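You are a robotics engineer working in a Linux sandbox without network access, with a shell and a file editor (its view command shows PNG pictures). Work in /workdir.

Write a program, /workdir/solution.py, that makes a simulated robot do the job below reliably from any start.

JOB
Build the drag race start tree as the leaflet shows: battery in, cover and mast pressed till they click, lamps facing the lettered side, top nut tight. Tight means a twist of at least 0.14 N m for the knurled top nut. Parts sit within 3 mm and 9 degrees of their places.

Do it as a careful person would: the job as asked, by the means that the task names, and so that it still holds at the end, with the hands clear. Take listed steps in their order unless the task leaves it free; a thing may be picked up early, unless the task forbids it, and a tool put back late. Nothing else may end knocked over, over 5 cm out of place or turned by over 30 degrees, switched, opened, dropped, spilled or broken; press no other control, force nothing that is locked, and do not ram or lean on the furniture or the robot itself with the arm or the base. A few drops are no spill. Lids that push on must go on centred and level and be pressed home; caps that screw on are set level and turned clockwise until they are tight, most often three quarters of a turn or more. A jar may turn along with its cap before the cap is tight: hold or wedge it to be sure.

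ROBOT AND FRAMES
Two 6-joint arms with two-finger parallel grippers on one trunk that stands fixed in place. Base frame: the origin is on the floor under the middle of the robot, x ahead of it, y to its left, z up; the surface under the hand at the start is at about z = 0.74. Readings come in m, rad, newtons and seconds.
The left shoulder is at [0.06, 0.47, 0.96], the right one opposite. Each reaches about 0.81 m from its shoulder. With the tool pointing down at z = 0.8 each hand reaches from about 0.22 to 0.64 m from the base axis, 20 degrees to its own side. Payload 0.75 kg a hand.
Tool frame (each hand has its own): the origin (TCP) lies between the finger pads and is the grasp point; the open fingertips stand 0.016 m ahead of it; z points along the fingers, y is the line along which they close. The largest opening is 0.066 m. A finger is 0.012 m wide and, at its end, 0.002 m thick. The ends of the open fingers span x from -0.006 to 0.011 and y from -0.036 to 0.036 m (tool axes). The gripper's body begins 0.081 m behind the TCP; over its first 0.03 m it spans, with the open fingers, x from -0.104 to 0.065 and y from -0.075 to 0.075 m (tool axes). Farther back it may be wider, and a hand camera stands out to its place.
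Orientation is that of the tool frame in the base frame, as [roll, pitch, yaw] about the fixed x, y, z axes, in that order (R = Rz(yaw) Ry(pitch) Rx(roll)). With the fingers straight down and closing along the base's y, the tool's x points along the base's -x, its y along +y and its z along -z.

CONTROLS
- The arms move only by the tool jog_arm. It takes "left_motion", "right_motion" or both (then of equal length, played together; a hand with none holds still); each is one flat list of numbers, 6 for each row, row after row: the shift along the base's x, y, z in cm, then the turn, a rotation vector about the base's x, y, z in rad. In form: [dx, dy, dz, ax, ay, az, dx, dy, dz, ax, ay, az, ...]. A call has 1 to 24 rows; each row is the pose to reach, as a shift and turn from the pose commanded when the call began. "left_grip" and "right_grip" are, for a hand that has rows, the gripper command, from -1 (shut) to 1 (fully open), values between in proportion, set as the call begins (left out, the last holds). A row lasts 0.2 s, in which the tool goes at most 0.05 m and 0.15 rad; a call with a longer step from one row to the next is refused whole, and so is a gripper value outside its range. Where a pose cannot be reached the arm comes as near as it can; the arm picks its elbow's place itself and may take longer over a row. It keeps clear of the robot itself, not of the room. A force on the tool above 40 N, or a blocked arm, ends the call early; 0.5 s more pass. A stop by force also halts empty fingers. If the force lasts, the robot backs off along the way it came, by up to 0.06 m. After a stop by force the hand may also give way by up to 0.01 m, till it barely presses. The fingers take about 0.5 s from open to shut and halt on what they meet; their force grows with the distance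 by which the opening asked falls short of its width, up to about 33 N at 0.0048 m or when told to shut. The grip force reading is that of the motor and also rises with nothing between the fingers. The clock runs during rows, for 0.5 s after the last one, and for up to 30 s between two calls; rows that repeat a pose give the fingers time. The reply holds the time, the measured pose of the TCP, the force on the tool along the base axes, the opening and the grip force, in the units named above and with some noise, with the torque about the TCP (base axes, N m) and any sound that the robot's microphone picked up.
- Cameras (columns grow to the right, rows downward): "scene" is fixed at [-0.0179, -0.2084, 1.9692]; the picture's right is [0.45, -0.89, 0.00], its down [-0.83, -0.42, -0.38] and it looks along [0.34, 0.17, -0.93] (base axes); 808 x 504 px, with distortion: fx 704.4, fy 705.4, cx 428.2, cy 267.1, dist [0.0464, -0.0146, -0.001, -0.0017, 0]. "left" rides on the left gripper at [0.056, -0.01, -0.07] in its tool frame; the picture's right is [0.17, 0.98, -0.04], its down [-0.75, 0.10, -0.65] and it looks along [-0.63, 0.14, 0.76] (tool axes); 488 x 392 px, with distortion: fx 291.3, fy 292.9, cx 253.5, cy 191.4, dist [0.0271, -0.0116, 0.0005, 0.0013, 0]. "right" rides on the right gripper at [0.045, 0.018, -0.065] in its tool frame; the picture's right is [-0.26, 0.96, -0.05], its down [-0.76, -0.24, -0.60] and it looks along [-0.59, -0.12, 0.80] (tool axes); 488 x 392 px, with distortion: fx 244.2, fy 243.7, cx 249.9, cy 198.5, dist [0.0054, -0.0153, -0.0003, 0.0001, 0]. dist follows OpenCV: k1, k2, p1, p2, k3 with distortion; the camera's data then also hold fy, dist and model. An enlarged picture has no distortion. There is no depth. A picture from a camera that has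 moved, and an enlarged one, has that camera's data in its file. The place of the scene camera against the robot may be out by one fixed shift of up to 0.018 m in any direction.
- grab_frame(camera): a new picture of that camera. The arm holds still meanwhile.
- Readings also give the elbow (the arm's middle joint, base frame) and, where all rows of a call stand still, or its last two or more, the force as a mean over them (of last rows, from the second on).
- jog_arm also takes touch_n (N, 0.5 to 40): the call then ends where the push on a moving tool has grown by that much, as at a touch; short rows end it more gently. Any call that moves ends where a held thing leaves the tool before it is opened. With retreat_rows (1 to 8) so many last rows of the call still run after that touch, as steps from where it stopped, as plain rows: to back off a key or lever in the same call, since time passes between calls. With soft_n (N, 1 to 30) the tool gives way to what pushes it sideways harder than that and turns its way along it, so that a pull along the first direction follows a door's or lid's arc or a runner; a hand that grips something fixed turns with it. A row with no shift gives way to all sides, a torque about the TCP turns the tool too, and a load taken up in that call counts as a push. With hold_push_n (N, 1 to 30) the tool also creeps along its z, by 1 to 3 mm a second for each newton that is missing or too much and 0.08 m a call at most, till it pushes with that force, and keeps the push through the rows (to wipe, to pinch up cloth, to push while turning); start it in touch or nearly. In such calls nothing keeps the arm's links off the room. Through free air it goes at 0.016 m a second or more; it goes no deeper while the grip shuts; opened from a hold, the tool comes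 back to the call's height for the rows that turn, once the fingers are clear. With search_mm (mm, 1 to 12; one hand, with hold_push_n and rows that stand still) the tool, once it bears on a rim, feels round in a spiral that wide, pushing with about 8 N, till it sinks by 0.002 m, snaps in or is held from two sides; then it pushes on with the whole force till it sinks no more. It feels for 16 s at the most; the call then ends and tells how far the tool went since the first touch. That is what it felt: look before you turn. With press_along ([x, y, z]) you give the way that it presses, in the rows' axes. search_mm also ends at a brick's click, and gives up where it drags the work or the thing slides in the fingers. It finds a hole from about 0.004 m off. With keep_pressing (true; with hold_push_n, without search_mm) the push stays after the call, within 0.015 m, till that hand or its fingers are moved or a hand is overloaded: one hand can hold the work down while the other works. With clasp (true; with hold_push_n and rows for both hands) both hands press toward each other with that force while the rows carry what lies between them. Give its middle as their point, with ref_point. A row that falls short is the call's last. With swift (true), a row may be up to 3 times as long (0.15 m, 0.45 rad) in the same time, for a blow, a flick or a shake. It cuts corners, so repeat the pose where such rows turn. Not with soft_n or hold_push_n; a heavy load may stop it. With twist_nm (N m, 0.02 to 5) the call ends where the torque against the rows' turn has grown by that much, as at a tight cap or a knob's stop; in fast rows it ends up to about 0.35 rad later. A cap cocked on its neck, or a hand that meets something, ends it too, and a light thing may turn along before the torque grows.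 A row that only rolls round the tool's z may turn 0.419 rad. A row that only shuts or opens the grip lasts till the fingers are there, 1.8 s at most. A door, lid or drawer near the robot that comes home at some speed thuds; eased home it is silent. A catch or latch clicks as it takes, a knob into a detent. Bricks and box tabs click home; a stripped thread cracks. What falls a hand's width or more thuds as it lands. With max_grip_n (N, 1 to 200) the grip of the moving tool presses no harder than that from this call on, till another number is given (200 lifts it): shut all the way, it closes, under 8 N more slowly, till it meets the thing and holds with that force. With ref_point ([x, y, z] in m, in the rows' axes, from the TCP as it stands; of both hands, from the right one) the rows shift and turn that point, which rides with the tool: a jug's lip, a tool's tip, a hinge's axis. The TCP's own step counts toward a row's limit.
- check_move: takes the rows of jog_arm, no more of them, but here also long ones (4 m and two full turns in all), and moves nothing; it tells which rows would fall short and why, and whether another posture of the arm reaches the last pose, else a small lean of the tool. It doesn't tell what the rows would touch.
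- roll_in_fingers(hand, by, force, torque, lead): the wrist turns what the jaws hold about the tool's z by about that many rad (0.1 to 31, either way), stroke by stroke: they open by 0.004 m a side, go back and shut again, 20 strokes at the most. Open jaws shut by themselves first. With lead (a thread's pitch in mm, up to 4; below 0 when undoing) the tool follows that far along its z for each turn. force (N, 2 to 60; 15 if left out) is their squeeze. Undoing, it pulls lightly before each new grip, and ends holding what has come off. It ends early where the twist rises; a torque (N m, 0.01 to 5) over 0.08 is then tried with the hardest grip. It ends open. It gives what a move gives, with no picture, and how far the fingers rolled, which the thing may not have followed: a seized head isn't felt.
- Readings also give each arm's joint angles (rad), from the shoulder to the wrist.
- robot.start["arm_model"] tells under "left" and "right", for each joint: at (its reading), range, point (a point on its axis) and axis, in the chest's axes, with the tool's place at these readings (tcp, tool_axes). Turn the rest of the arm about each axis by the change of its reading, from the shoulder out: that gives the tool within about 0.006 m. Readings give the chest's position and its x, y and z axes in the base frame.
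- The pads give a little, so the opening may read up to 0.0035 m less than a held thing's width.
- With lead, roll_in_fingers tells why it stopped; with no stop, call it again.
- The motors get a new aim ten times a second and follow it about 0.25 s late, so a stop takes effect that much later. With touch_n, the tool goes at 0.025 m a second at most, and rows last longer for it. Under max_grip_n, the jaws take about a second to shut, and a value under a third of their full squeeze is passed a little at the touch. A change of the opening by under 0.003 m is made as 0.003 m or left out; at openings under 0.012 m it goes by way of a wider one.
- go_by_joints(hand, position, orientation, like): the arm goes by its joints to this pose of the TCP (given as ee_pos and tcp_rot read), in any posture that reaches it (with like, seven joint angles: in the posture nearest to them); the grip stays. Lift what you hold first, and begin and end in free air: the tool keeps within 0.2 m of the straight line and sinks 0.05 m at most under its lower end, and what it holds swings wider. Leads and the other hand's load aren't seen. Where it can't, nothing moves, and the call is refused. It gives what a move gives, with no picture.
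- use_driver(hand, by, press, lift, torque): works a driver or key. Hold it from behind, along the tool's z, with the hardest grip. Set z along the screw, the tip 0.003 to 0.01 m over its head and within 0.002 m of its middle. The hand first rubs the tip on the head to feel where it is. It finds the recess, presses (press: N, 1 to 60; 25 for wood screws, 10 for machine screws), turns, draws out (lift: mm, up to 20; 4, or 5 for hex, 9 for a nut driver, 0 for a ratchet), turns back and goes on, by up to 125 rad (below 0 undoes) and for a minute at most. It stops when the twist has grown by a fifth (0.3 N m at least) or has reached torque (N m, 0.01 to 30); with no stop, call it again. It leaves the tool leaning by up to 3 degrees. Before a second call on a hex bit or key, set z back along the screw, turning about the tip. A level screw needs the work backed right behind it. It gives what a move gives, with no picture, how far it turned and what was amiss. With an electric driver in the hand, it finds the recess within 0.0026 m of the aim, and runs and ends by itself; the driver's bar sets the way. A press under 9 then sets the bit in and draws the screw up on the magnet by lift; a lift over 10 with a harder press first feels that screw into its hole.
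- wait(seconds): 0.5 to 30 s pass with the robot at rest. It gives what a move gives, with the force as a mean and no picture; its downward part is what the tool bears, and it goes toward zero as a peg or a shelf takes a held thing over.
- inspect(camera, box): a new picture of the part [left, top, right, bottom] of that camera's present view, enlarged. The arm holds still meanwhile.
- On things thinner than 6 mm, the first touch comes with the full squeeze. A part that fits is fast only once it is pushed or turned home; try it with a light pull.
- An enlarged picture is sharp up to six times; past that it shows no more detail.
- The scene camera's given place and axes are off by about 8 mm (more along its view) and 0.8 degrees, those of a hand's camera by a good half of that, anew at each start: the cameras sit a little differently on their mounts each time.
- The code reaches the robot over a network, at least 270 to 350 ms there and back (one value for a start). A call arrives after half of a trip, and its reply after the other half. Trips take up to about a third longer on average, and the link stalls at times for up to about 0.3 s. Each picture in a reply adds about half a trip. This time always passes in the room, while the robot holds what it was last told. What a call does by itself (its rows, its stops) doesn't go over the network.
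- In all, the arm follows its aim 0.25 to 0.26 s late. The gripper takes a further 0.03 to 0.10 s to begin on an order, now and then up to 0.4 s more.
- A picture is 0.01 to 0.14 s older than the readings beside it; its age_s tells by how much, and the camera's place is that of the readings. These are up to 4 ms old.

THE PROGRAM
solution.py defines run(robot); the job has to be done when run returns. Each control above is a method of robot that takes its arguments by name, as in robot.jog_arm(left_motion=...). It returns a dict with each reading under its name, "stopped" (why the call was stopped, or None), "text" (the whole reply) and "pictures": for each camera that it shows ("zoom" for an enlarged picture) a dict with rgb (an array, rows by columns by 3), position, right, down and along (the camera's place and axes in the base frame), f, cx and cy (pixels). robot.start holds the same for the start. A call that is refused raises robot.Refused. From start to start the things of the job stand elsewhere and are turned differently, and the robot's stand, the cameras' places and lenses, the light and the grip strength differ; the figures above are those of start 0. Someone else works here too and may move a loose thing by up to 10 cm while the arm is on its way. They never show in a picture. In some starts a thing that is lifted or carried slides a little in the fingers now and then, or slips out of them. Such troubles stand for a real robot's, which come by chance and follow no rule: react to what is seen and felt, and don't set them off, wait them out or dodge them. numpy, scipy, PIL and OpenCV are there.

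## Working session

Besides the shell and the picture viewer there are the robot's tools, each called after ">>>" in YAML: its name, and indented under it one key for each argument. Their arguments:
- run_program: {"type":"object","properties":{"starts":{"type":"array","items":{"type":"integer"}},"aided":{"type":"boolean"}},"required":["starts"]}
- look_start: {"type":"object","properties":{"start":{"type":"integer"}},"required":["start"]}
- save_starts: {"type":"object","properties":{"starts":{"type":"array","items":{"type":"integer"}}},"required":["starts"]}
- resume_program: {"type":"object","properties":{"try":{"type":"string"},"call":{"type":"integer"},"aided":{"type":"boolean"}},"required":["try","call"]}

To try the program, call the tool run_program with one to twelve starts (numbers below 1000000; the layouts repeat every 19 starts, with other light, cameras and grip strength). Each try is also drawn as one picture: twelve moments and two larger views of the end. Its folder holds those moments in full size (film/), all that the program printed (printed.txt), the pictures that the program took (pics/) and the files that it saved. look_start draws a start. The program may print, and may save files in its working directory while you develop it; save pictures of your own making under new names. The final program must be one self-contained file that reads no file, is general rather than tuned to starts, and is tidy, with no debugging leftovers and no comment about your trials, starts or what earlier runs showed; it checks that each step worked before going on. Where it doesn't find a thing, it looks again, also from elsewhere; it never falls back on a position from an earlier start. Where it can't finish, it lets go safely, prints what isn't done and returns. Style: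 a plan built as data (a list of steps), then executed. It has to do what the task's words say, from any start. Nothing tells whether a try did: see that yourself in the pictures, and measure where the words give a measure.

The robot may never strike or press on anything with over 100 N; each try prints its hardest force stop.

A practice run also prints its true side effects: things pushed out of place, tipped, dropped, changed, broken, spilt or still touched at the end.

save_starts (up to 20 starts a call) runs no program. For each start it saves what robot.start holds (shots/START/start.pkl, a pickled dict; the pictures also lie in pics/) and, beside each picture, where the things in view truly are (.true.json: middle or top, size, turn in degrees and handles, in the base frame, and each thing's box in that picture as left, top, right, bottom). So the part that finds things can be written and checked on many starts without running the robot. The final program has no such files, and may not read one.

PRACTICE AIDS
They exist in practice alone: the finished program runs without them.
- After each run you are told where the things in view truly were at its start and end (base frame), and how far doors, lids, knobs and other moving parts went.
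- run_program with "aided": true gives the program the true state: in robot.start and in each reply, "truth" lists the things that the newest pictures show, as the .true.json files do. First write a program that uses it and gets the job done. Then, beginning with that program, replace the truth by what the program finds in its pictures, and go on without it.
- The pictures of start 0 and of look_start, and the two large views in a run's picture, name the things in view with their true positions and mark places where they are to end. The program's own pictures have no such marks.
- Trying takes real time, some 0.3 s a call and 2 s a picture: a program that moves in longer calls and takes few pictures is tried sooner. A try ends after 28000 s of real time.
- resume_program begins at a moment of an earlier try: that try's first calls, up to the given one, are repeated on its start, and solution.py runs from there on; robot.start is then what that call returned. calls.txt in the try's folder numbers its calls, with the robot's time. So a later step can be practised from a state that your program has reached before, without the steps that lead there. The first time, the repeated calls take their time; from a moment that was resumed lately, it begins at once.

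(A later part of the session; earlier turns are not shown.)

>>> run_program:
  starts: [206,240,241,242,243,244,245,246,247,248,249,250]

```text
start 206: the program ran to its end; ended at 1656 s after 668 calls; force stops 0; side effects: none; picture: runs/032_start206/film.png
truly, at the start (base frame, m): start tree base middle [0.415, -0.2, 0.757], turned -6.0 degrees; block battery middle [0.322, -0.063, 0.747], turned 79.0 degrees; red lamp pod middle [0.27, -0.259, 0.749], turned 132.0 degrees; green lamp pod middle [0.31, 0.142, 0.749], turned -126.0 degrees; amber lamp pod middle [0.291, 0.043, 0.749], turned 128.0 degrees; amber lamp pod middle [0.431, -0.368, 0.749], turned 109.0 degrees; amber lamp pod middle [0.383, -0.06, 0.749], turned -88.0 degrees; white lamp pod middle [0.444, -0.064, 0.749], turned -37.0 degrees; battery cover middle [0.387, 0.039, 0.75], turned 110.0 degrees; square mast middle [0.425, -0.28, 0.82], turned -97.0 degrees; knurled top nut middle [0.354, -0.263, 0.748], turned 46.0 degrees; start tree leaflet middle [0.631, -0.134, 0.87], turned -99.0 degrees; boxed car middle [0.352, -0.538, 0.78], turned -115.0 degrees; flat teal box left front ear middle [0.264, -0.585, 0.739], turned to -0.0 degrees (shut 90.0, open 0.0); flat teal box left side middle [0.356, -0.596, 0.739], turned to 0.0 degrees (shut 90.0, open 0.0)
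truly, at the end (base frame, m): start tree base middle [0.409, -0.203, 0.757], turned -7.0 degrees; block battery middle [0.447, -0.209, 0.766], turned -7.0 degrees; red lamp pod middle [0.38, -0.203, 0.785], turned -5.0 degrees; green lamp pod middle [0.38, -0.203, 0.805], turned -6.0 degrees; amber lamp pod middle [0.38, -0.203, 0.846], turned -6.0 degrees; amber lamp pod middle [0.38, -0.203, 0.866], turned -7.0 degrees; amber lamp pod middle [0.38, -0.203, 0.825], turned -7.0 degrees; white lamp pod middle [0.38, -0.203, 0.886], turned -7.0 degrees; battery cover middle [0.447, -0.208, 0.767], turned -7.0 degrees; knurled top nut middle [0.38, -0.2, 0.907], turned 64.0 degrees; flat teal box right front ear middle [0.24, -0.779, 0.739], turned to -0.0 degrees (shut 90.0, open 0.0); flat teal box inner wall middle [0.205, -0.676, 0.739], turned to 0.0 degrees (shut 90.0, open 0.0); flat teal box wall top middle [0.229, -0.679, 0.739], turned to -0.0 degrees (shut 90.0, open 0.0); flat teal box front wall middle [0.254, -0.682, 0.739], turned to -0.0 degrees (shut 90.0, open 0.0); boxed car middle [0.309, -0.891, 0.751], turned -7.0 degrees; flat teal box right side middle [0.332, -0.791, 0.739], turned to 0.0 degrees (shut 90.0, open 0.0)
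truly, parts that move: flat teal box left front ear turns from 90 (shut) to 0 (open) degrees: -0 at the start, -0 to -0 on the way, -0 at the end; flat teal box left side turns from 90 (shut) to 0 (open) degrees: 0 at the start, 0 to 0 on the way, 0 at the end; flat teal box front wall turns from 90 (shut) to 0 (open) degrees: -0 at the start, -0 to -0 on the way, -0 at the end; flat teal box right front ear turns from 90 (shut) to 0 (open) degrees: -0 at the start, -0 to -0 on the way, -0 at the end; flat teal box inner wall turns from 90 (shut) to 0 (open) degrees: 0 at the start, 0 to 0 on the way, 0 at the end; flat teal box wall top turns from 90 (shut) to 0 (open) degrees: -0 at the start, -0 to -0 on the way, -0 at the end; flat teal box left back ear turns from 90 (shut) to 0 (open) degrees: 0 at the start, 0 to 0 on the way, 0 at the end; flat teal box back wall turns from 90 (shut) to 0 (open) degrees: -0 at the start, -0 to -0 on the way, -0 at the end
[668] END real 3271 s cpu 241 s

start 240: the program ran to its end; ended at 1510 s after 636 calls; force stops 0; side effects: none; picture: runs/032_start240/film.png
truly, at the start (base frame, m): start tree base middle [0.321, -0.367, 0.762], turned -18.0 degrees; block battery middle [0.317, -0.113, 0.752], turned -126.0 degrees; red lamp pod middle [0.38, -0.022, 0.754], turned 177.0 degrees; green lamp pod middle [0.52, -0.205, 0.754], turned 77.0 degrees; amber lamp pod middle [0.305, -0.25, 0.754], turned -124.0 degrees; amber lamp pod middle [0.413, -0.246, 0.754], turned -119.0 degrees; amber lamp pod middle [0.49, -0.073, 0.754], turned -152.0 degrees; white lamp pod middle [0.368, 0.099, 0.754], turned 68.0 degrees; battery cover middle [0.399, -0.098, 0.755], turned 41.0 degrees; square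 mast middle [0.44, -0.332, 0.83], turned -102.0 degrees; knurled top nut middle [0.431, 0.058, 0.753], turned 152.0 degrees; boxed car middle [0.326, -0.549, 0.756], turned 19.0 degrees; flat teal box left front ear middle [0.253, -0.622, 0.743], turned to -0.0 degrees (shut 90.0, open 0.0); flat teal box left side middle [0.344, -0.641, 0.743], turned to 0.0 degrees (shut 90.0, open 0.0); start tree leaflet middle [0.654, -0.219, 0.874], turned -103.0 degrees; flat teal box left back ear middle [0.432, -0.66, 0.743], turned to 0.0 degrees (shut 90.0, open 0.0)
truly, at the end (base frame, m): start tree base middle [0.321, -0.367, 0.762], turned -18.0 degrees; block battery middle [0.361, -0.38, 0.771], turned -18.0 degrees; red lamp pod middle [0.29, -0.361, 0.793], turned -18.0 degrees; green lamp pod middle [0.29, -0.361, 0.815], turned -17.0 degrees; amber lamp pod middle [0.29, -0.361, 0.836], turned -20.0 degrees; amber lamp pod middle [0.29, -0.361, 0.858], turned -18.0 degrees; amber lamp pod middle [0.29, -0.361, 0.88], turned -17.0 degrees; white lamp pod middle [0.29, -0.361, 0.902], turned -18.0 degrees; battery cover middle [0.36, -0.38, 0.773], turned -18.0 degrees; knurled top nut middle [0.291, -0.357, 0.924], turned 9.0 degrees; flat teal box inner wall middle [0.187, -0.708, 0.743], turned to 0.0 degrees (shut 90.0, open 0.0); flat teal box right front ear middle [0.213, -0.814, 0.743], turned to -0.0 degrees (shut 90.0, open 0.0); flat teal box wall top middle [0.211, -0.713, 0.743], turned to -0.0 degrees (shut 90.0, open 0.0); flat teal box front wall middle [0.235, -0.718, 0.743], turned to -0.0 degrees (shut 90.0, open 0.0); boxed car middle [0.224, -0.914, 0.756], turned 10.0 degrees; flat teal box right side middle [0.304, -0.833, 0.743], turned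 to 0.0 degrees (shut 90.0, open 0.0)
truly, parts that move: flat teal box left front ear turns from 90 (shut) to 0 (open) degrees: -0 at the start, -0 to -0 on the way, -0 at the end; flat teal box left side turns from 90 (shut) to 0 (open) degrees: 0 at the start, 0 to 0 on the way, 0 at the end; flat teal box left back ear turns from 90 (shut) to 0 (open) degrees: 0 at the start, 0 to 0 on the way, 0 at the end; flat teal box inner wall turns from 90 (shut) to 0 (open) degrees: 0 at the start, 0 to 0 on the way, 0 at the end; flat teal box right front ear turns from 90 (shut) to 0 (open) degrees: -0 at the start, -0 to -0 on the way, -0 at the end; flat teal box wall top turns from 90 (shut) to 0 (open) degrees: -0 at the start, -0 to -0 on the way, -0 at the end; flat teal box front wall turns from 90 (shut) to 0 (open) degrees: -0 at the start, -0 to -0 on the way, -0 at the end; flat teal box left lid wing turns from 90 (shut) to 0 (open) degrees: 0 at the start, 0 to 0 on the way, 0 at the end
[636] END real 2832 s cpu 163 s

start 241: the program ran to its end; ended at 1655 s after 673 calls; force stops 0; side effects: none; picture: runs/032_start241/film.png
truly, at the start (base frame, m): start tree base middle [0.449, -0.066, 0.751], turned -114.0 degrees; block battery middle [0.364, -0.012, 0.742], turned -33.0 degrees; red lamp pod middle [0.275, -0.242, 0.743], turned -173.0 degrees; green lamp pod middle [0.482, 0.127, 0.743], turned 153.0 degrees; amber lamp pod middle [0.269, -0.122, 0.743], turned 75.0 degrees; amber lamp pod middle [0.43, -0.343, 0.743], turned 61.0 degrees; amber lamp pod middle [0.354, -0.244, 0.743], turned 91.0 degrees; white lamp pod middle [0.27, 0.024, 0.743], turned 107.0 degrees; battery cover middle [0.474, -0.205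, 0.744], turned -103.0 degrees; square mast middle [0.43, -0.257, 0.813], turned -94.0 degrees; knurled top nut middle [0.395, 0.061, 0.743], turned -140.0 degrees; boxed car middle [0.409, -0.469, 0.745], turned 22.0 degrees; flat teal box left side middle [0.381, -0.576, 0.733], turned to 0.0 degrees (shut 90.0, open 0.0); flat teal box left front ear middle [0.288, -0.571, 0.733], turned to -0.0 degrees (shut 90.0, open 0.0); flat teal box left back ear middle [0.471, -0.582, 0.733], turned to 0.0 degrees (shut 90.0, open 0.0); start tree leaflet middle [0.634, -0.099, 0.865], turned -94.0 degrees
truly, at the end (base frame, m): start tree base middle [0.398, -0.126, 0.751], turned -115.0 degrees; block battery middle [0.381, -0.159, 0.76], turned -115.0 degrees; red lamp pod middle [0.407, -0.099, 0.779], turned -115.0 degrees; green lamp pod middle [0.407, -0.099, 0.798], turned -115.0 degrees; amber lamp pod middle [0.407, -0.099, 0.838], turned -116.0 degrees; amber lamp pod middle [0.407, -0.099, 0.858], turned -116.0 degrees; amber lamp pod middle [0.407, -0.099, 0.818], turned -115.0 degrees; white lamp pod middle [0.407, -0.099, 0.877], turned -116.0 degrees; battery cover middle [0.382, -0.16, 0.761], turned 65.0 degrees; square mast middle [0.41, -0.1, 0.825], turned -25.0 degrees; knurled top nut middle [0.41, -0.1, 0.898], turned -15.0 degrees; flat teal box right front ear middle [0.276, -0.766, 0.733], turned to -0.0 degrees (shut 90.0, open 0.0); flat teal box inner wall middle [0.235, -0.665, 0.733], turned to 0.0 degrees (shut 90.0, open 0.0); flat teal box wall top middle [0.259, -0.667, 0.733], turned to -0.0 degrees (shut 90.0, open 0.0); flat teal box front wall middle [0.284, -0.669, 0.733], turned to -0.0 degrees (shut 90.0, open 0.0); flat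 teal box right side middle [0.368, -0.772, 0.733], turned to 0.0 degrees (shut 90.0, open 0.0)
truly, parts that move: flat teal box left side turns from 90 (shut) to 0 (open) degrees: 0 at the start, 0 to 0 on the way, 0 at the end; flat teal box left front ear turns from 90 (shut) to 0 (open) degrees: -0 at the start, -0 to -0 on the way, -0 at the end; flat teal box left back ear turns from 90 (shut) to 0 (open) degrees: 0 at the start, 0 to 0 on the way, 0 at the end; flat teal box front wall turns from 90 (shut) to 0 (open) degrees: -0 at the start, -0 to -0 on the way, -0 at the end; flat teal box inner wall turns from 90 (shut) to 0 (open) degrees: 0 at the start, 0 to 0 on the way, 0 at the end; flat teal box right front ear turns from 90 (shut) to 0 (open) degrees: -0 at the start, -0 to -0 on the way, -0 at the end; flat teal box right side turns from 90 (shut) to 0 (open) degrees: 0 at the start, 0 to 0 on the way, 0 at the end; flat teal box wall top turns from 90 (shut) to 0 (open) degrees: -0 at the start, -0 to -0 on the way, -0 at the end
[673] END real 3140 s cpu 185 s

start 242: the program ran to its end; ended at 2010 s after 793 calls; force stops 0; side effects: none; picture: runs/032_start242/film.png
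truly, at the start (base frame, m): start tree base middle [0.454, -0.115, 0.757], turned -97.0 degrees; block battery middle [0.318, -0.12, 0.747], turned 86.0 degrees; red lamp pod middle [0.442, 0.083, 0.749], turned 54.0 degrees; green lamp pod middle [0.467, 0.191, 0.749], turned -70.0 degrees; amber lamp pod middle [0.349, 0.11, 0.749], turned 47.0 degrees; amber lamp pod middle [0.549, 0.127, 0.749], turned -108.0 degrees; amber lamp pod middle [0.472, 0.024, 0.749], turned -39.0 degrees; white lamp pod middle [0.446, -0.286, 0.749], turned -148.0 degrees; battery cover middle [0.368, -0.018, 0.749], turned -135.0 degrees; square mast middle [0.442, -0.223, 0.82], turned -102.0 degrees; knurled top nut middle [0.326, -0.271, 0.748], turned 25.0 degrees; boxed car middle [0.295, -0.407, 0.779], turned -84.0 degrees; start tree leaflet middle [0.664, -0.061, 0.87], turned -102.0 degrees; flat teal box left side middle [0.344, -0.531, 0.738], turned to 0.0 degrees (shut 90.0, open 0.0); flat teal box left front ear middle [0.253, -0.512, 0.738], turned to -0.0 degrees (shut 90.0, open 0.0); flat teal box left back ear middle [0.432, -0.551, 0.738], turned to 0.0 degrees (shut 90.0, open 0.0)
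truly, at the end (base frame, m): start tree base middle [0.376, -0.114, 0.757], turned -95.0 degrees; block battery middle [0.373, -0.152, 0.765], turned -96.0 degrees; red lamp pod middle [0.375, -0.085, 0.785], turned -95.0 degrees; green lamp pod middle [0.375, -0.084, 0.805], turned -95.0 degrees; amber lamp pod middle [0.375, -0.084, 0.846], turned -95.0 degrees; amber lamp pod middle [0.375, -0.085, 0.866], turned -95.0 degrees; amber lamp pod middle [0.375, -0.085, 0.826], turned -96.0 degrees; white lamp pod middle [0.375, -0.084, 0.886], turned -95.0 degrees; battery cover middle [0.373, -0.152, 0.767], turned -95.0 degrees; knurled top nut middle [0.379, -0.085, 0.907], turned -118.0 degrees; boxed car middle [0.27, -0.82, 0.75], turned -12.0 degrees; flat teal box right side middle [0.302, -0.723, 0.738], turned to 0.0 degrees (shut 90.0, open 0.0); flat teal box right back ear middle [0.39, -0.742, 0.738], turned to 0.0 degrees (shut 90.0, open 0.0)
truly, parts that move: flat teal box left side turns from 90 (shut) to 0 (open) degrees: 0 at the start, 0 to 0 on the way, 0 at the end; flat teal box left front ear turns from 90 (shut) to 0 (open) degrees: -0 at the start, -0 to -0 on the way, -0 at the end; flat teal box left back ear turns from 90 (shut) to 0 (open) degrees: 0 at the start, 0 to 0 on the way, 0 at the end; flat teal box back wall turns from 90 (shut) to 0 (open) degrees: -0 at the start, -0 to -0 on the way, -0 at the end; flat teal box lid turns from 90 (shut) to 0 (open) degrees: -0 at the start, -0 to -0 on the way, -0 at the end; flat teal box right side turns from 90 (shut) to 0 (open) degrees: 0 at the start, 0 to 0 on the way, 0 at the end; flat teal box right back ear turns from 90 (shut) to 0 (open) degrees: 0 at the start, 0 to 0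 on the way, 0 at the end; flat teal box inner wall turns from 90 (shut) to 0 (open) degrees: 0 at the start, 0 to 0 on the way, 0 at the end
[793] END real 3405 s cpu 204 s

start 243: the program ran to its end; ended at 1944 s after 732 calls; force stops 0; side effects: none; picture: runs/032_start243/film.png
truly, at the start (base frame, m): start tree base middle [0.538, -0.022, 0.763], turned -101.0 degrees; block battery middle [0.437, -0.103, 0.753], turned -156.0 degrees; red lamp pod middle [0.32, 0.033, 0.755], turned -92.0 degrees; green lamp pod middle [0.428, 0.163, 0.755], turned -170.0 degrees; amber lamp pod middle [0.507, 0.239, 0.755], turned -86.0 degrees; amber lamp pod middle [0.403, 0.075, 0.755], turned -159.0 degrees; amber lamp pod middle [0.459, -0.163, 0.755], turned 177.0 degrees; white lamp pod middle [0.398, 0.242, 0.755], turned -75.0 degrees; battery cover middle [0.485, -0.252, 0.756], turned -146.0 degrees; square mast middle [0.547, -0.154, 0.827], turned -80.0 degrees; knurled top nut middle [0.388, -0.243, 0.755], turned 0.0 degrees; boxed car middle [0.601, -0.362, 0.757], turned 24.0 degrees; flat teal box left front ear middle [0.483, -0.492, 0.745], turned to -0.0 degrees (shut 90.0, open 0.0); flat teal box left side middle [0.574, -0.476, 0.745], turned to 0.0 degrees (shut 90.0, open 0.0); flat teal box left back ear middle [0.663, -0.46, 0.745], turned to 0.0 degrees (shut 90.0, open 0.0); flat teal box wall top middle [0.478, -0.593, 0.745], turned to -0.0 degrees (shut 90.0, open 0.0)
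truly, at the end (base frame, m): start tree base middle [0.379, 0.04, 0.763], turned -98.0 degrees; block battery middle [0.372, 0.002, 0.772], turned -98.0 degrees; red lamp pod middle [0.38, 0.069, 0.792], turned -96.0 degrees; green lamp pod middle [0.38, 0.069, 0.812], turned -96.0 degrees; amber lamp pod middle [0.38, 0.069, 0.853], turned -98.0 degrees; amber lamp pod middle [0.38, 0.069, 0.873], turned -98.0 degrees; amber lamp pod middle [0.38, 0.069, 0.832], turned -97.0 degrees; white lamp pod middle [0.38, 0.07, 0.893], turned -97.0 degrees; battery cover middle [0.374, 0.002, 0.774], turned 81.0 degrees; knurled top nut middle [0.384, 0.069, 0.914], turned -128.0 degrees
truly, parts that move: flat teal box left front ear turns from 90 (shut) to 0 (open) degrees: -0 at the start, -0 to -0 on the way, -0 at the end; flat teal box left side turns from 90 (shut) to 0 (open) degrees: 0 at the start, 0 to 0 on the way, 0 at the end; flat teal box left back ear turns from 90 (shut) to 0 (open) degrees: 0 at the start, 0 to 0 on the way, 0 at the end; flat teal box wall top turns from 90 (shut) to 0 (open) degrees: -0 at the start, -0 to -0 on the way, -0 at the end; flat teal box inner wall turns from 90 (shut) to 0 (open) degrees: 0 at the start, 0 to 0 on the way, 0 at the end; flat teal box right front ear turns from 90 (shut) to 0 (open) degrees: -0 at the start, -0 to -0 on the way, -0 at the end; flat teal box front wall turns from 90 (shut) to 0 (open) degrees: -0 at the start, -0 to -0 on the way, -0 at the end; flat teal box left lid wing turns from 90 (shut) to 0 (open) degrees: 0 at the start, 0 to 0 on the way, 0 at the end
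[732] END real 3510 s cpu 303 s

start 244: the program ran to its end; ended at 1405 s after 588 calls; force stops 0; side effects: none; picture: runs/032_start244/film.png
truly, at the start (base frame, m): start tree base middle [0.415, -0.2, 0.757], turned -6.0 degrees; block battery middle [0.322, -0.063, 0.747], turned 79.0 degrees; red lamp pod middle [0.27, -0.259, 0.749], turned 132.0 degrees; green lamp pod middle [0.309, 0.142, 0.749], turned -126.0 degrees; amber lamp pod middle [0.291, 0.043, 0.749], turned 128.0 degrees; amber lamp pod middle [0.431, -0.368, 0.749], turned 109.0 degrees; amber lamp pod middle [0.383, -0.059, 0.749], turned -88.0 degrees; white lamp pod middle [0.444, -0.064, 0.749], turned -37.0 degrees; battery cover middle [0.387, 0.039, 0.75], turned 110.0 degrees; square mast middle [0.425, -0.28, 0.82], turned -97.0 degrees; knurled top nut middle [0.355, -0.263, 0.748], turned 46.0 degrees; boxed car middle [0.353, -0.538, 0.78], turned -115.0 degrees; flat teal box left side middle [0.356, -0.596, 0.739], turned to 0.0 degrees (shut 90.0, open 0.0); flat teal box left front ear middle [0.264, -0.585, 0.739], turned to -0.0 degrees (shut 90.0, open 0.0); flat teal box left back ear middle [0.446, -0.607, 0.739], turned to 0.0 degrees (shut 90.0, open 0.0); flat teal box left lid wing middle [0.533, -0.628, 0.739], turned to 0.0 degrees (shut 90.0, open 0.0)
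truly, at the end (base frame, m): start tree base middle [0.415, -0.2, 0.757], turned -6.0 degrees; block battery middle [0.452, -0.205, 0.766], turned -6.0 degrees; red lamp pod middle [0.385, -0.2, 0.785], turned -9.0 degrees; green lamp pod middle [0.386, -0.2, 0.805], turned -5.0 degrees; amber lamp pod middle [0.385, -0.2, 0.866], turned -6.0 degrees; amber lamp pod middle [0.385, -0.2, 0.846], turned -7.0 degrees; amber lamp pod middle [0.386, -0.201, 0.825], turned -7.0 degrees; white lamp pod middle [0.385, -0.2, 0.886], turned -6.0 degrees; battery cover middle [0.453, -0.204, 0.767], turned -6.0 degrees; square mast middle [0.386, -0.197, 0.832], turned -96.0 degrees; knurled top nut middle [0.386, -0.197, 0.907], turned 16.0 degrees; flat teal box right front ear middle [0.24, -0.779, 0.739], turned to -0.0 degrees (shut 90.0, open 0.0); flat teal box inner wall middle [0.205, -0.676, 0.739], turned to 0.0 degrees (shut 90.0, open 0.0); flat teal box wall top middle [0.229, -0.679, 0.739], turned to -0.0 degrees (shut 90.0, open 0.0); flat teal box front wall middle [0.254, -0.682, 0.739], turned to -0.0 degrees (shut 90.0, open 0.0); boxed car middle [0.309, -0.891, 0.751], turned -7.0 degrees
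truly, parts that move: flat teal box left side turns from 90 (shut) to 0 (open) degrees: 0 at the start, 0 to 0 on the way, 0 at the end; flat teal box left front ear turns from 90 (shut) to 0 (open) degrees: -0 at the start, -0 to -0 on the way, -0 at the end; flat teal box left back ear turns from 90 (shut) to 0 (open) degrees: 0 at the start, 0 to 0 on the way, 0 at the end; flat teal box left lid wing turns from 90 (shut) to 0 (open) degrees: 0 at the start, 0 to 0 on the way, 0 at the end; flat teal box right front ear turns from 90 (shut) to 0 (open) degrees: -0 at the start, -0 to -0 on the way, -0 at the end; flat teal box inner wall turns from 90 (shut) to 0 (open) degrees: 0 at the start, 0 to 0 on the way, 0 at the end; flat teal box wall top turns from 90 (shut) to 0 (open) degrees: -0 at the start, -0 to -0 on the way, -0 at the end; flat teal box front wall turns from 90 (shut) to 0 (open) degrees: -0 at the start, -0 to -0 on the way, -0 at the end
[588] END real 2764 s cpu 174 s

start 245: the program ran to its end; ended at 1948 s after 798 calls; force stops 0; side effects: none; picture: runs/032_start245/film.png
truly, at the start (base frame, m): start tree base middle [0.468, 0.02, 0.76], turned -116.0 degrees; block battery middle [0.384, 0.078, 0.749], turned -131.0 degrees; red lamp pod middle [0.353, 0.175, 0.751], turned -72.0 degrees; green lamp pod middle [0.284, -0.194, 0.751], turned -51.0 degrees; amber lamp pod middle [0.31, -0.032, 0.751], turned -100.0 degrees; amber lamp pod middle [0.401, -0.128, 0.751], turned -20.0 degrees; amber lamp pod middle [0.518, 0.169, 0.751], turned -100.0 degrees; white lamp pod middle [0.411, -0.076, 0.751], turned 166.0 degrees; battery cover middle [0.416, -0.291, 0.752], turned 134.0 degrees; square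 mast middle [0.423, -0.205, 0.828], turned -102.0 degrees; knurled top nut middle [0.323, -0.14, 0.75], turned -89.0 degrees; start tree leaflet middle [0.648, -0.08, 0.871], turned -102.0 degrees; boxed car middle [0.33, -0.442, 0.758], turned -25.0 degrees
truly, at the end (base frame, m): start tree base middle [0.365, -0.1, 0.76], turned -119.0 degrees; block battery middle [0.344, -0.135, 0.768], turned -119.0 degrees; red lamp pod middle [0.377, -0.07, 0.79], turned -119.0 degrees; green lamp pod middle [0.377, -0.07, 0.812], turned -119.0 degrees; amber lamp pod middle [0.377, -0.07, 0.856], turned -119.0 degrees; amber lamp pod middle [0.377, -0.07, 0.878], turned -119.0 degrees; amber lamp pod middle [0.377, -0.07, 0.834], turned -119.0 degrees; white lamp pod middle [0.377, -0.07, 0.9], turned -119.0 degrees; battery cover middle [0.345, -0.136, 0.771], turned -119.0 degrees; square mast middle [0.38, -0.072, 0.841], turned -119.0 degrees; knurled top nut middle [0.38, -0.072, 0.922], turned -64.0 degrees; boxed car middle [0.206, -0.852, 0.752], turned -50.0 degrees; flat teal box right front ear middle [0.194, -0.686, 0.74], turned to -0.0 degrees (shut 90.0, open 0.0); flat teal box right side middle [0.285, -0.706, 0.74], turned to 0.0 degrees (shut 90.0, open 0.0); flat teal box inner wall middle [0.168, -0.58, 0.74], turned to 0.0 degrees (shut 90.0, open 0.0); flat teal box wall top middle [0.192, -0.585, 0.74], turned to -0.0 degrees (shut 90.0, open 0.0)
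truly, parts that move: flat teal box back wall turns from 90 (shut) to 0 (open) degrees: -0 at the start, -0 to -0 on the way, -0 at the end; flat teal box left back ear turns from 90 (shut) to 0 (open) degrees: 0 at the start, 0 to 0 on the way, 0 at the end; flat teal box lid turns from 90 (shut) to 0 (open) degrees: -0 at the start, -0 to -0 on the way, -0 at the end; flat teal box left side turns from 90 (shut) to 0 (open) degrees: 0 at the start, 0 to 0 on the way, 0 at the end; flat teal box inner wall turns from 90 (shut) to 0 (open) degrees: 0 at the start, 0 to 0 on the way, 0 at the end; flat teal box wall top turns from 90 (shut) to 0 (open) degrees: -0 at the start, -0 to -0 on the way, -0 at the end; flat teal box front wall turns from 90 (shut) to 0 (open) degrees: -0 at the start, -0 to -0 on the way, -0 at the end; flat teal box left front ear turns from 90 (shut) to 0 (open) degrees: -0 at the start, -0 to -0 on the way, -0 at the end
[798] END real 3516 s cpu 214 s

start 246: the program ran to its end; ended at 1778 s after 688 calls; force stops 0; side effects: none; picture: runs/032_start246/film.png
truly, at the start (base frame, m): start tree base middle [0.469, -0.006, 0.755], turned 2.0 degrees; block battery middle [0.393, 0.171, 0.745], turned -153.0 degrees; red lamp pod middle [0.386, -0.091, 0.747], turned 29.0 degrees; green lamp pod middle [0.455, 0.123, 0.747], turned -68.0 degrees; amber lamp pod middle [0.5, 0.276, 0.747], turned -107.0 degrees; amber lamp pod middle [0.328, -0.231, 0.746], turned 159.0 degrees; amber lamp pod middle [0.511, 0.078, 0.747], turned 63.0 degrees; white lamp pod middle [0.354, 0.252, 0.747], turned 132.0 degrees; battery cover middle [0.343, 0.076, 0.748], turned -155.0 degrees; square mast middle [0.485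, -0.127, 0.818], turned -95.0 degrees; knurled top nut middle [0.341, 0.138, 0.746], turned 23.0 degrees; boxed car middle [0.403, -0.359, 0.749], turned -33.0 degrees; start tree leaflet middle [0.683, 0.018, 0.868], turned -94.0 degrees; flat teal box left front ear middle [0.334, -0.437, 0.737], turned to -0.0 degrees (shut 90.0, open 0.0); flat teal box left side middle [0.427, -0.445, 0.737], turned to 0.0 degrees (shut 90.0, open 0.0)
truly, at the end (base frame, m): start tree base middle [0.358, -0.043, 0.755], turned 1.0 degrees; block battery middle [0.396, -0.043, 0.763], turned 1.0 degrees; red lamp pod middle [0.329, -0.047, 0.783], turned -1.0 degrees; green lamp pod middle [0.329, -0.047, 0.803], turned 1.0 degrees; amber lamp pod middle [0.329, -0.047, 0.824], turned 1.0 degrees; amber lamp pod middle [0.329, -0.047, 0.844], turned -1.0 degrees; amber lamp pod middle [0.329, -0.047, 0.864], turned 1.0 degrees; white lamp pod middle [0.329, -0.047, 0.884], turned 0.0 degrees; battery cover middle [0.396, -0.043, 0.765], turned 1.0 degrees; knurled top nut middle [0.329, -0.043, 0.905], turned -167.0 degrees; flat teal box right front ear middle [0.316, -0.632, 0.737], turned to -0.0 degrees (shut 90.0, open 0.0); boxed car middle [0.389, -0.741, 0.749], turned -5.0 degrees; flat teal box inner wall middle [0.278, -0.53, 0.737], turned to 0.0 degrees (shut 90.0, open 0.0); flat teal box wall top middle [0.303, -0.533, 0.737], turned to -0.0 degrees (shut 90.0, open 0.0); flat teal box front wall middle [0.327, -0.535, 0.737], turned to -0.0 degrees (shut 90.0, open 0.0); flat teal box right side middle [0.409, -0.641, 0.737], turned to 0.0 degrees (shut 90.0, open 0.0)
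truly, parts that move: flat teal box left front ear turns from 90 (shut) to 0 (open) degrees: -0 at the start, -0 to -0 on the way, -0 at the end; flat teal box left side turns from 90 (shut) to 0 (open) degrees: 0 at the start, 0 to 0 on the way, 0 at the end; flat teal box right side turns from 90 (shut) to 0 (open) degrees: 0 at the start, 0 to 0 on the way, 0 at the end; flat teal box right back ear turns from 90 (shut) to 0 (open) degrees: 0 at the start, 0 to 0 on the way, 0 at the end; flat teal box back wall turns from 90 (shut) to 0 (open) degrees: -0 at the start, -0 to -0 on the way, -0 at the end; flat teal box right front ear turns from 90 (shut) to 0 (open) degrees: -0 at the start, -0 to -0 on the way, -0 at the end; flat teal box inner wall turns from 90 (shut) to 0 (open) degrees: 0 at the start, 0 to 0 on the way, 0 at the end; flat teal box wall top turns from 90 (shut) to 0 (open) degrees: -0 at the start, -0 to -0 on the way, -0 at the end
[688] END real 3261 s cpu 217 s

start 247: the program ran to its end; ended at 2329 s after 923 calls; force stops 0; side effects: none; picture: runs/032_start247/film.png
truly, at the start (base frame, m): start tree base middle [0.399, -0.147, 0.759], turned -115.0 degrees; block battery middle [0.599, -0.163, 0.749], turned 127.0 degrees; red lamp pod middle [0.473, 0.19, 0.751], turned 99.0 degrees; green lamp pod middle [0.505, 0.067, 0.751], turned 78.0 degrees; amber lamp pod middle [0.302, 0.135, 0.751], turned -14.0 degrees; amber lamp pod middle [0.342, -0.023, 0.751], turned 98.0 degrees; amber lamp pod middle [0.535, 0.135, 0.751], turned 122.0 degrees; white lamp pod middle [0.431, 0.287, 0.751], turned 139.0 degrees; battery cover middle [0.415, 0.036, 0.752], turned 84.0 degrees; square mast middle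 [0.528, -0.111, 0.825], turned -78.0 degrees; knurled top nut middle [0.529, -0.028, 0.75], turned -66.0 degrees; start tree leaflet middle [0.682, 0.096, 0.871], turned -78.0 degrees; boxed car middle [0.578, -0.345, 0.753], turned -32.0 degrees
truly, at the end (base frame, m): start tree base middle [0.399, -0.148, 0.759], turned -115.0 degrees; red lamp pod middle [0.408, -0.119, 0.789], turned -115.0 degrees; green lamp pod middle [0.408, -0.119, 0.81], turned -114.0 degrees; amber lamp pod middle [0.408, -0.119, 0.873], turned -115.0 degrees; amber lamp pod middle [0.408, -0.119, 0.852], turned -115.0 degrees; amber lamp pod middle [0.408, -0.119, 0.831], turned -114.0 degrees; white lamp pod middle [0.408, -0.119, 0.894], turned -115.0 degrees; battery cover middle [0.382, -0.184, 0.77], turned -115.0 degrees; knurled top nut middle [0.411, -0.121, 0.916], turned -17.0 degrees
truly, parts that move: flat teal box inner wall turns from 90 (shut) to 0 (open) degrees: 0 at the start, 0 to 0 on the way, 0 at the end; flat teal box wall top turns from 90 (shut) to 0 (open) degrees: -0 at the start, -0 to -0 on the way, -0 at the end; flat teal box front wall turns from 90 (shut) to 0 (open) degrees: -0 at the start, -0 to -0 on the way, -0 at the end; flat teal box right front ear turns from 90 (shut) to 0 (open) degrees: -0 at the start, -0 to -0 on the way, -0 at the end; flat teal box left front ear turns from 90 (shut) to 0 (open) degrees: -0 at the start, -0 to -0 on the way, -0 at the end; flat teal box left side turns from 90 (shut) to 0 (open) degrees: 0 at the start, 0 to 0 on the way, 0 at the end; flat teal box left back ear turns from 90 (shut) to 0 (open) degrees: 0 at the start, 0 to 0 on the way, 0 at the end; flat teal box left lid wing turns from 90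 (shut) to 0 (open) degrees: 0 at the start, 0 to 0 on the way, 0 at the end
[923] END real 3921 s cpu 252 s

start 248: the program ran to its end; ended at 1266 s after 530 calls; force stops 0; side effects: none; picture: runs/032_start248/film.png
truly, at the start (base frame, m): start tree base middle [0.464, -0.212, 0.768], turned 68.0 degrees; block battery middle [0.264, -0.178, 0.758], turned 173.0 degrees; red lamp pod middle [0.488, -0.027, 0.759], turned -131.0 degrees; green lamp pod middle [0.364, -0.122, 0.759], turned 171.0 degrees; amber lamp pod middle [0.426, 0.048, 0.759], turned -131.0 degrees; amber lamp pod middle [0.307, 0.054, 0.759], turned -141.0 degrees; amber lamp pod middle [0.3, -0.055, 0.759], turned -66.0 degrees; white lamp pod middle [0.353, -0.307, 0.759], turned -1.0 degrees; battery cover middle [0.348, -0.202, 0.76], turned -29.0 degrees; square mast middle [0.429, -0.354, 0.833], turned -100.0 degrees; knurled top nut middle [0.364, -0.024, 0.759], turned 11.0 degrees; start tree leaflet middle [0.636, -0.24, 0.88], turned -99.0 degrees; boxed car middle [0.328, -0.501, 0.762], turned -68.0 degrees; flat teal box left side middle [0.346, -0.666, 0.749], turned to 0.0 degrees (shut 90.0, open 0.0); flat teal box left back ear middle [0.435, -0.682, 0.749], turned to 0.0 degrees (shut 90.0, open 0.0); flat teal box left front ear middle [0.255, -0.651, 0.749], turned to -0.0 degrees (shut 90.0, open 0.0)
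truly, at the end (base frame, m): start tree base middle [0.472, -0.227, 0.768], turned 52.0 degrees; red lamp pod middle [0.456, -0.253, 0.797], turned 52.0 degrees; green lamp pod middle [0.457, -0.253, 0.818], turned 52.0 degrees; amber lamp pod middle [0.456, -0.253, 0.839], turned 53.0 degrees; amber lamp pod middle [0.457, -0.253, 0.86], turned 53.0 degrees; amber lamp pod middle [0.457, -0.253, 0.881], turned 53.0 degrees; white lamp pod middle [0.457, -0.253, 0.902], turned 53.0 degrees; battery cover middle [0.496, -0.195, 0.778], turned -128.0 degrees; knurled top nut middle [0.453, -0.251, 0.923], turned -45.0 degrees; flat teal box inner wall middle [0.191, -0.739, 0.749], turned to 0.0 degrees (shut 90.0, open 0.0); flat teal box wall top middle [0.216, -0.744, 0.749], turned to -0.0 degrees (shut 90.0, open 0.0); flat teal box front wall middle [0.24, -0.748, 0.749], turned to -0.0 degrees (shut 90.0, open 0.0); flat teal box right front ear middle [0.222, -0.844, 0.749], turned to -0.0 degrees (shut 90.0, open 0.0); flat teal box left front ear middle [0.255, -0.651, 0.749], turned to -0.0 degrees (shut 90.0, open 0.0); flat teal box middle [0.33, -0.763, 0.749], turned -100.0 degrees; flat teal box right side middle [0.313, -0.86, 0.749], turned to 0.0 degrees (shut 90.0, open 0.0)
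truly, parts that move: flat teal box left side turns from 90 (shut) to 0 (open) degrees: 0 at the start, 0 to 0 on the way, 0 at the end; flat teal box left back ear turns from 90 (shut) to 0 (open) degrees: 0 at the start, 0 to 0 on the way, 0 at the end; flat teal box left front ear turns from 90 (shut) to 0 (open) degrees: -0 at the start, -0 to -0 on the way, -0 at the end; flat teal box back wall turns from 90 (shut) to 0 (open) degrees: -0 at the start, -0 to -0 on the way, -0 at the end; flat teal box right side turns from 90 (shut) to 0 (open) degrees: 0 at the start, 0 to 0 on the way, 0 at the end; flat teal box inner wall turns from 90 (shut) to 0 (open) degrees: 0 at the start, 0 to 0 on the way, 0 at the end; flat teal box wall top turns from 90 (shut) to 0 (open) degrees: -0 at the start, -0 to -0 on the way, -0 at the end; flat teal box front wall turns from 90 (shut) to 0 (open) degrees: -0 at the start, -0 to -0 on the way, -0 at the end
[530] END real 2570 s cpu 153 s

start 249: the program ran to its end; ended at 1845 s after 743 calls; force stops 0; side effects: none; picture: runs/032_start249/film.png
truly, at the start (base frame, m): start tree base middle [0.496, -0.014, 0.766], turned -106.0 degrees; block battery middle [0.442, 0.161, 0.757], turned 45.0 degrees; red lamp pod middle [0.509, 0.097, 0.758], turned -93.0 degrees; green lamp pod middle [0.462, 0.217, 0.758], turned -43.0 degrees; amber lamp pod middle [0.353, 0.047, 0.758], turned 79.0 degrees; amber lamp pod middle [0.327, -0.049, 0.758], turned 54.0 degrees; amber lamp pod middle [0.275, -0.232, 0.758], turned 152.0 degrees; white lamp pod middle [0.438, 0.087, 0.758], turned 175.0 degrees; battery cover middle [0.411, 0.008, 0.759], turned 43.0 degrees; square mast middle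 [0.442, -0.176, 0.827], turned -100.0 degrees; knurled top nut middle [0.355, 0.173, 0.758], turned 115.0 degrees; start tree leaflet middle [0.66, -0.025, 0.88], turned -101.0 degrees; boxed car middle [0.372, -0.364, 0.794], turned 72.0 degrees
truly, at the end (base frame, m): start tree base middle [0.305, -0.041, 0.766], turned -106.0 degrees; block battery middle [0.292, -0.076, 0.774], turned -107.0 degrees; red lamp pod middle [0.31, -0.014, 0.793], turned -106.0 degrees; green lamp pod middle [0.309, -0.014, 0.813], turned -106.0 degrees; amber lamp pod middle [0.309, -0.014, 0.851], turned -106.0 degrees; amber lamp pod middle [0.309, -0.014, 0.832], turned -106.0 degrees; amber lamp pod middle [0.31, -0.014, 0.871], turned -106.0 degrees; white lamp pod middle [0.31, -0.014, 0.89], turned -104.0 degrees; battery cover middle [0.295, -0.077, 0.776], turned 73.0 degrees; knurled top nut middle [0.313, -0.015, 0.91], turned -64.0 degrees; flat teal box right front ear middle [0.227, -0.663, 0.749], turned to -0.0 degrees (shut 90.0, open 0.0); boxed car middle [0.29, -0.779, 0.76], turned -10.0 degrees; flat teal box right side middle [0.319, -0.68, 0.749], turned to 0.0 degrees (shut 90.0, open 0.0); flat teal box inner wall middle [0.199, -0.558, 0.749], turned to 0.0 degrees (shut 90.0, open 0.0); flat teal box wall top middle [0.223, -0.563, 0.749], turned to -0.0 degrees (shut 90.0, open 0.0); flat teal box front wall middle [0.247, -0.567, 0.749], turned to -0.0 degrees (shut 90.0, open 0.0)
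truly, parts that move: flat teal box back wall turns from 90 (shut) to 0 (open) degrees: -0 at the start, -0 to -0 on the way, -0 at the end; flat teal box left back ear turns from 90 (shut) to 0 (open) degrees: 0 at the start, 0 to 0 on the way, 0 at the end; flat teal box lid turns from 90 (shut) to 0 (open) degrees: -0 at the start, -0 to -0 on the way, -0 at the end; flat teal box left side turns from 90 (shut) to 0 (open) degrees: 0 at the start, 0 to 0 on the way, 0 at the end; flat teal box right side turns from 90 (shut) to 0 (open) degrees: 0 at the start, 0 to 0 on the way, 0 at the end; flat teal box inner wall turns from 90 (shut) to 0 (open) degrees: 0 at the start, 0 to 0 on the way, 0 at the end; flat teal box front wall turns from 90 (shut) to 0 (open) degrees: -0 at the start, -0 to -0 on the way, -0 at the end; flat teal box right front ear turns from 90 (shut) to 0 (open) degrees: -0 at the start, -0 to -0 on the way, -0 at the end
[743] END real 3570 s cpu 241 s

start 250: the program ran to its end; ended at 2024 s after 809 calls; force stops 0; side effects: none; picture: runs/032_start250/film.png
truly, at the start (base frame, m): start tree base middle [0.493, -0.038, 0.752], turned -77.0 degrees; block battery middle [0.485, 0.113, 0.742], turned -179.0 degrees; red lamp pod middle [0.327, -0.017, 0.743], turned -13.0 degrees; green lamp pod middle [0.318, 0.068, 0.743], turned -87.0 degrees; amber lamp pod middle [0.502, 0.188, 0.743], turned -40.0 degrees; amber lamp pod middle [0.401, 0.145, 0.743], turned -148.0 degrees; amber lamp pod middle [0.426, 0.071, 0.743], turned -79.0 degrees; white lamp pod middle [0.38, -0.205, 0.743], turned -105.0 degrees; battery cover middle [0.368, -0.095, 0.744], turned -128.0 degrees; square mast middle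 [0.526, -0.211, 0.817], turned -87.0 degrees; knurled top nut middle [0.402, 0.012, 0.743], turned 24.0 degrees
truly, at the end (base frame, m): start tree base middle [0.408, -0.133, 0.752], turned -77.0 degrees; block battery middle [0.416, -0.171, 0.76], turned -77.0 degrees; red lamp pod middle [0.398, -0.105, 0.781], turned -77.0 degrees; green lamp pod middle [0.398, -0.104, 0.802], turned -79.0 degrees; amber lamp pod middle [0.398, -0.105, 0.865], turned -77.0 degrees; amber lamp pod middle [0.398, -0.104, 0.823], turned -77.0 degrees; amber lamp pod middle [0.398, -0.105, 0.844], turned -77.0 degrees; white lamp pod middle [0.398, -0.105, 0.886], turned -77.0 degrees; battery cover middle [0.417, -0.172, 0.763], turned -77.0 degrees; knurled top nut middle [0.402, -0.104, 0.907], turned -77.0 degrees; flat teal box inner wall middle [0.38, -0.64, 0.733], turned to 0.0 degrees (shut 90.0, open 0.0); flat teal box right front ear middle [0.433, -0.735, 0.733], turned to -0.0 degrees (shut 90.0, open 0.0); flat teal box wall top middle [0.405, -0.638, 0.733], turned to -0.0 degrees (shut 90.0, open 0.0)
truly, parts that move: flat teal box wall top turns from 90 (shut) to 0 (open) degrees: -0 at the start, -0 to -0 on the way, -0 at the end; flat teal box front wall turns from 90 (shut) to 0 (open) degrees: -0 at the start, -0 to -0 on the way, -0 at the end; flat teal box left front ear turns from 90 (shut) to 0 (open) degrees: -0 at the start, -0 to -0 on the way, -0 at the end; flat teal box inner wall turns from 90 (shut) to 0 (open) degrees: 0 at the start, 0 to 0 on the way, 0 at the end; flat teal box left side turns from 90 (shut) to 0 (open) degrees: 0 at the start, 0 to 0 on the way, 0 at the end; flat teal box right front ear turns from 90 (shut) to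 0 (open) degrees: -0 at the start, -0 to -0 on the way, -0 at the end; flat teal box left back ear turns from 90 (shut) to 0 (open) degrees: 0 at the start, 0 to 0 on the way, 0 at the end; flat teal box left lid wing turns from 90 (shut) to 0 (open) degrees: 0 at the start, 0 to 0 on the way, 0 at the end
[809] END real 3509 s cpu 188 s
```

```bash
cd /workdir && rm -rf tmp/src_032 && cp -r src tmp/src_032; dev/sm 032; for d in runs/032_start*; do echo -n "${d##*start}:$(grep -c 'heard: snap' $d/trace.txt) "; done
```

```text
--- 206 [661] TWIST 0.25 5.0 i 0.95/134 [-0.5 -0.1 1.6 0.2 0.5 -0. ]
 1 [64] the battery does not sit in its place
 1 [90] the battery has slid in the fingers
--- 240 [629] TWIST 0.23 5.0 i 0.92/132 [ 0.1 -0.1 1.1 -0.5 -0.4 -0. ]
 1 [48] the right arm was stopped: stopped in row 10 (right hand): the held thing left the tool
--- 241 [666] TWIST 0.23 5.0 i 0.96/132 [-0.6 -0.2 1.3 -1.2 1.4 -0.4]
 1 [108] the cover is not to be seen where it was
--- 242 [786] TWIST 0.24 5.0 i 0.90/132 [ 0. -0.2 0.8 -0.4 0.1 -0.2]
 1 [348] the left arm was stopped: stopped in row 10 (left hand): the held thing left the tool
--- 243 [725] TWIST 0.23 5.0 i 0.91/132 [ 0. -0.2 0.9 0.1 0. 0.1]
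 1 [260] the red pod lies otherwise than it seemed
--- 244 [581] TWIST 0.24 5.0 i 0.93/129 [ 0.2 -0.3 0.2 -0.5 0.5 -0.1]
 1 [246] the amber pod is not to be seen where it was
--- 245 [790] TWIST 0.30 5.0 i 0.92/132 [ 0.2 -0.2 0.8 0.4 -0.1 0.2]
 1 [769] the right arm was stopped: stopped in row 3 (right hand): the held thing left the tool
--- 246 [680] TWIST 0.23 5.0 i 0.98/120 [-0.1 -0.3 0.1 0.7 -0.6 -0.2]
 1 [43] the red pod is not to be seen where it was
 1 [178] the cover did not click
--- 247 [915] TWIST 0.23 5.0 i 0.93/132 [ 0. -0.2 1.4 -0.4 -0.1 0.1]
 1 [193] the cover did not go in
--- 248 [523] TWIST 0.23 5.0 i 0.93/124 [-0.1 -0. 0.9 -0.6 0.2 0. ]
--- 249 [735] TWIST 0.23 5.0 i 0.95/110 [ 0.2 -0.6 -0.3 0.5 -0. 0.1]
 1 [87] the base is not to be seen where it was
--- 250 [802] TWIST 0.22 5.0 i 0.91/132 [ 0. 0.1 1.3 -0.3 0.1 0.1]
206:2 240:2 241:2 242:2 243:2 244:2 245:2 246:2 247:2 248:2 249:2 250:2 
```

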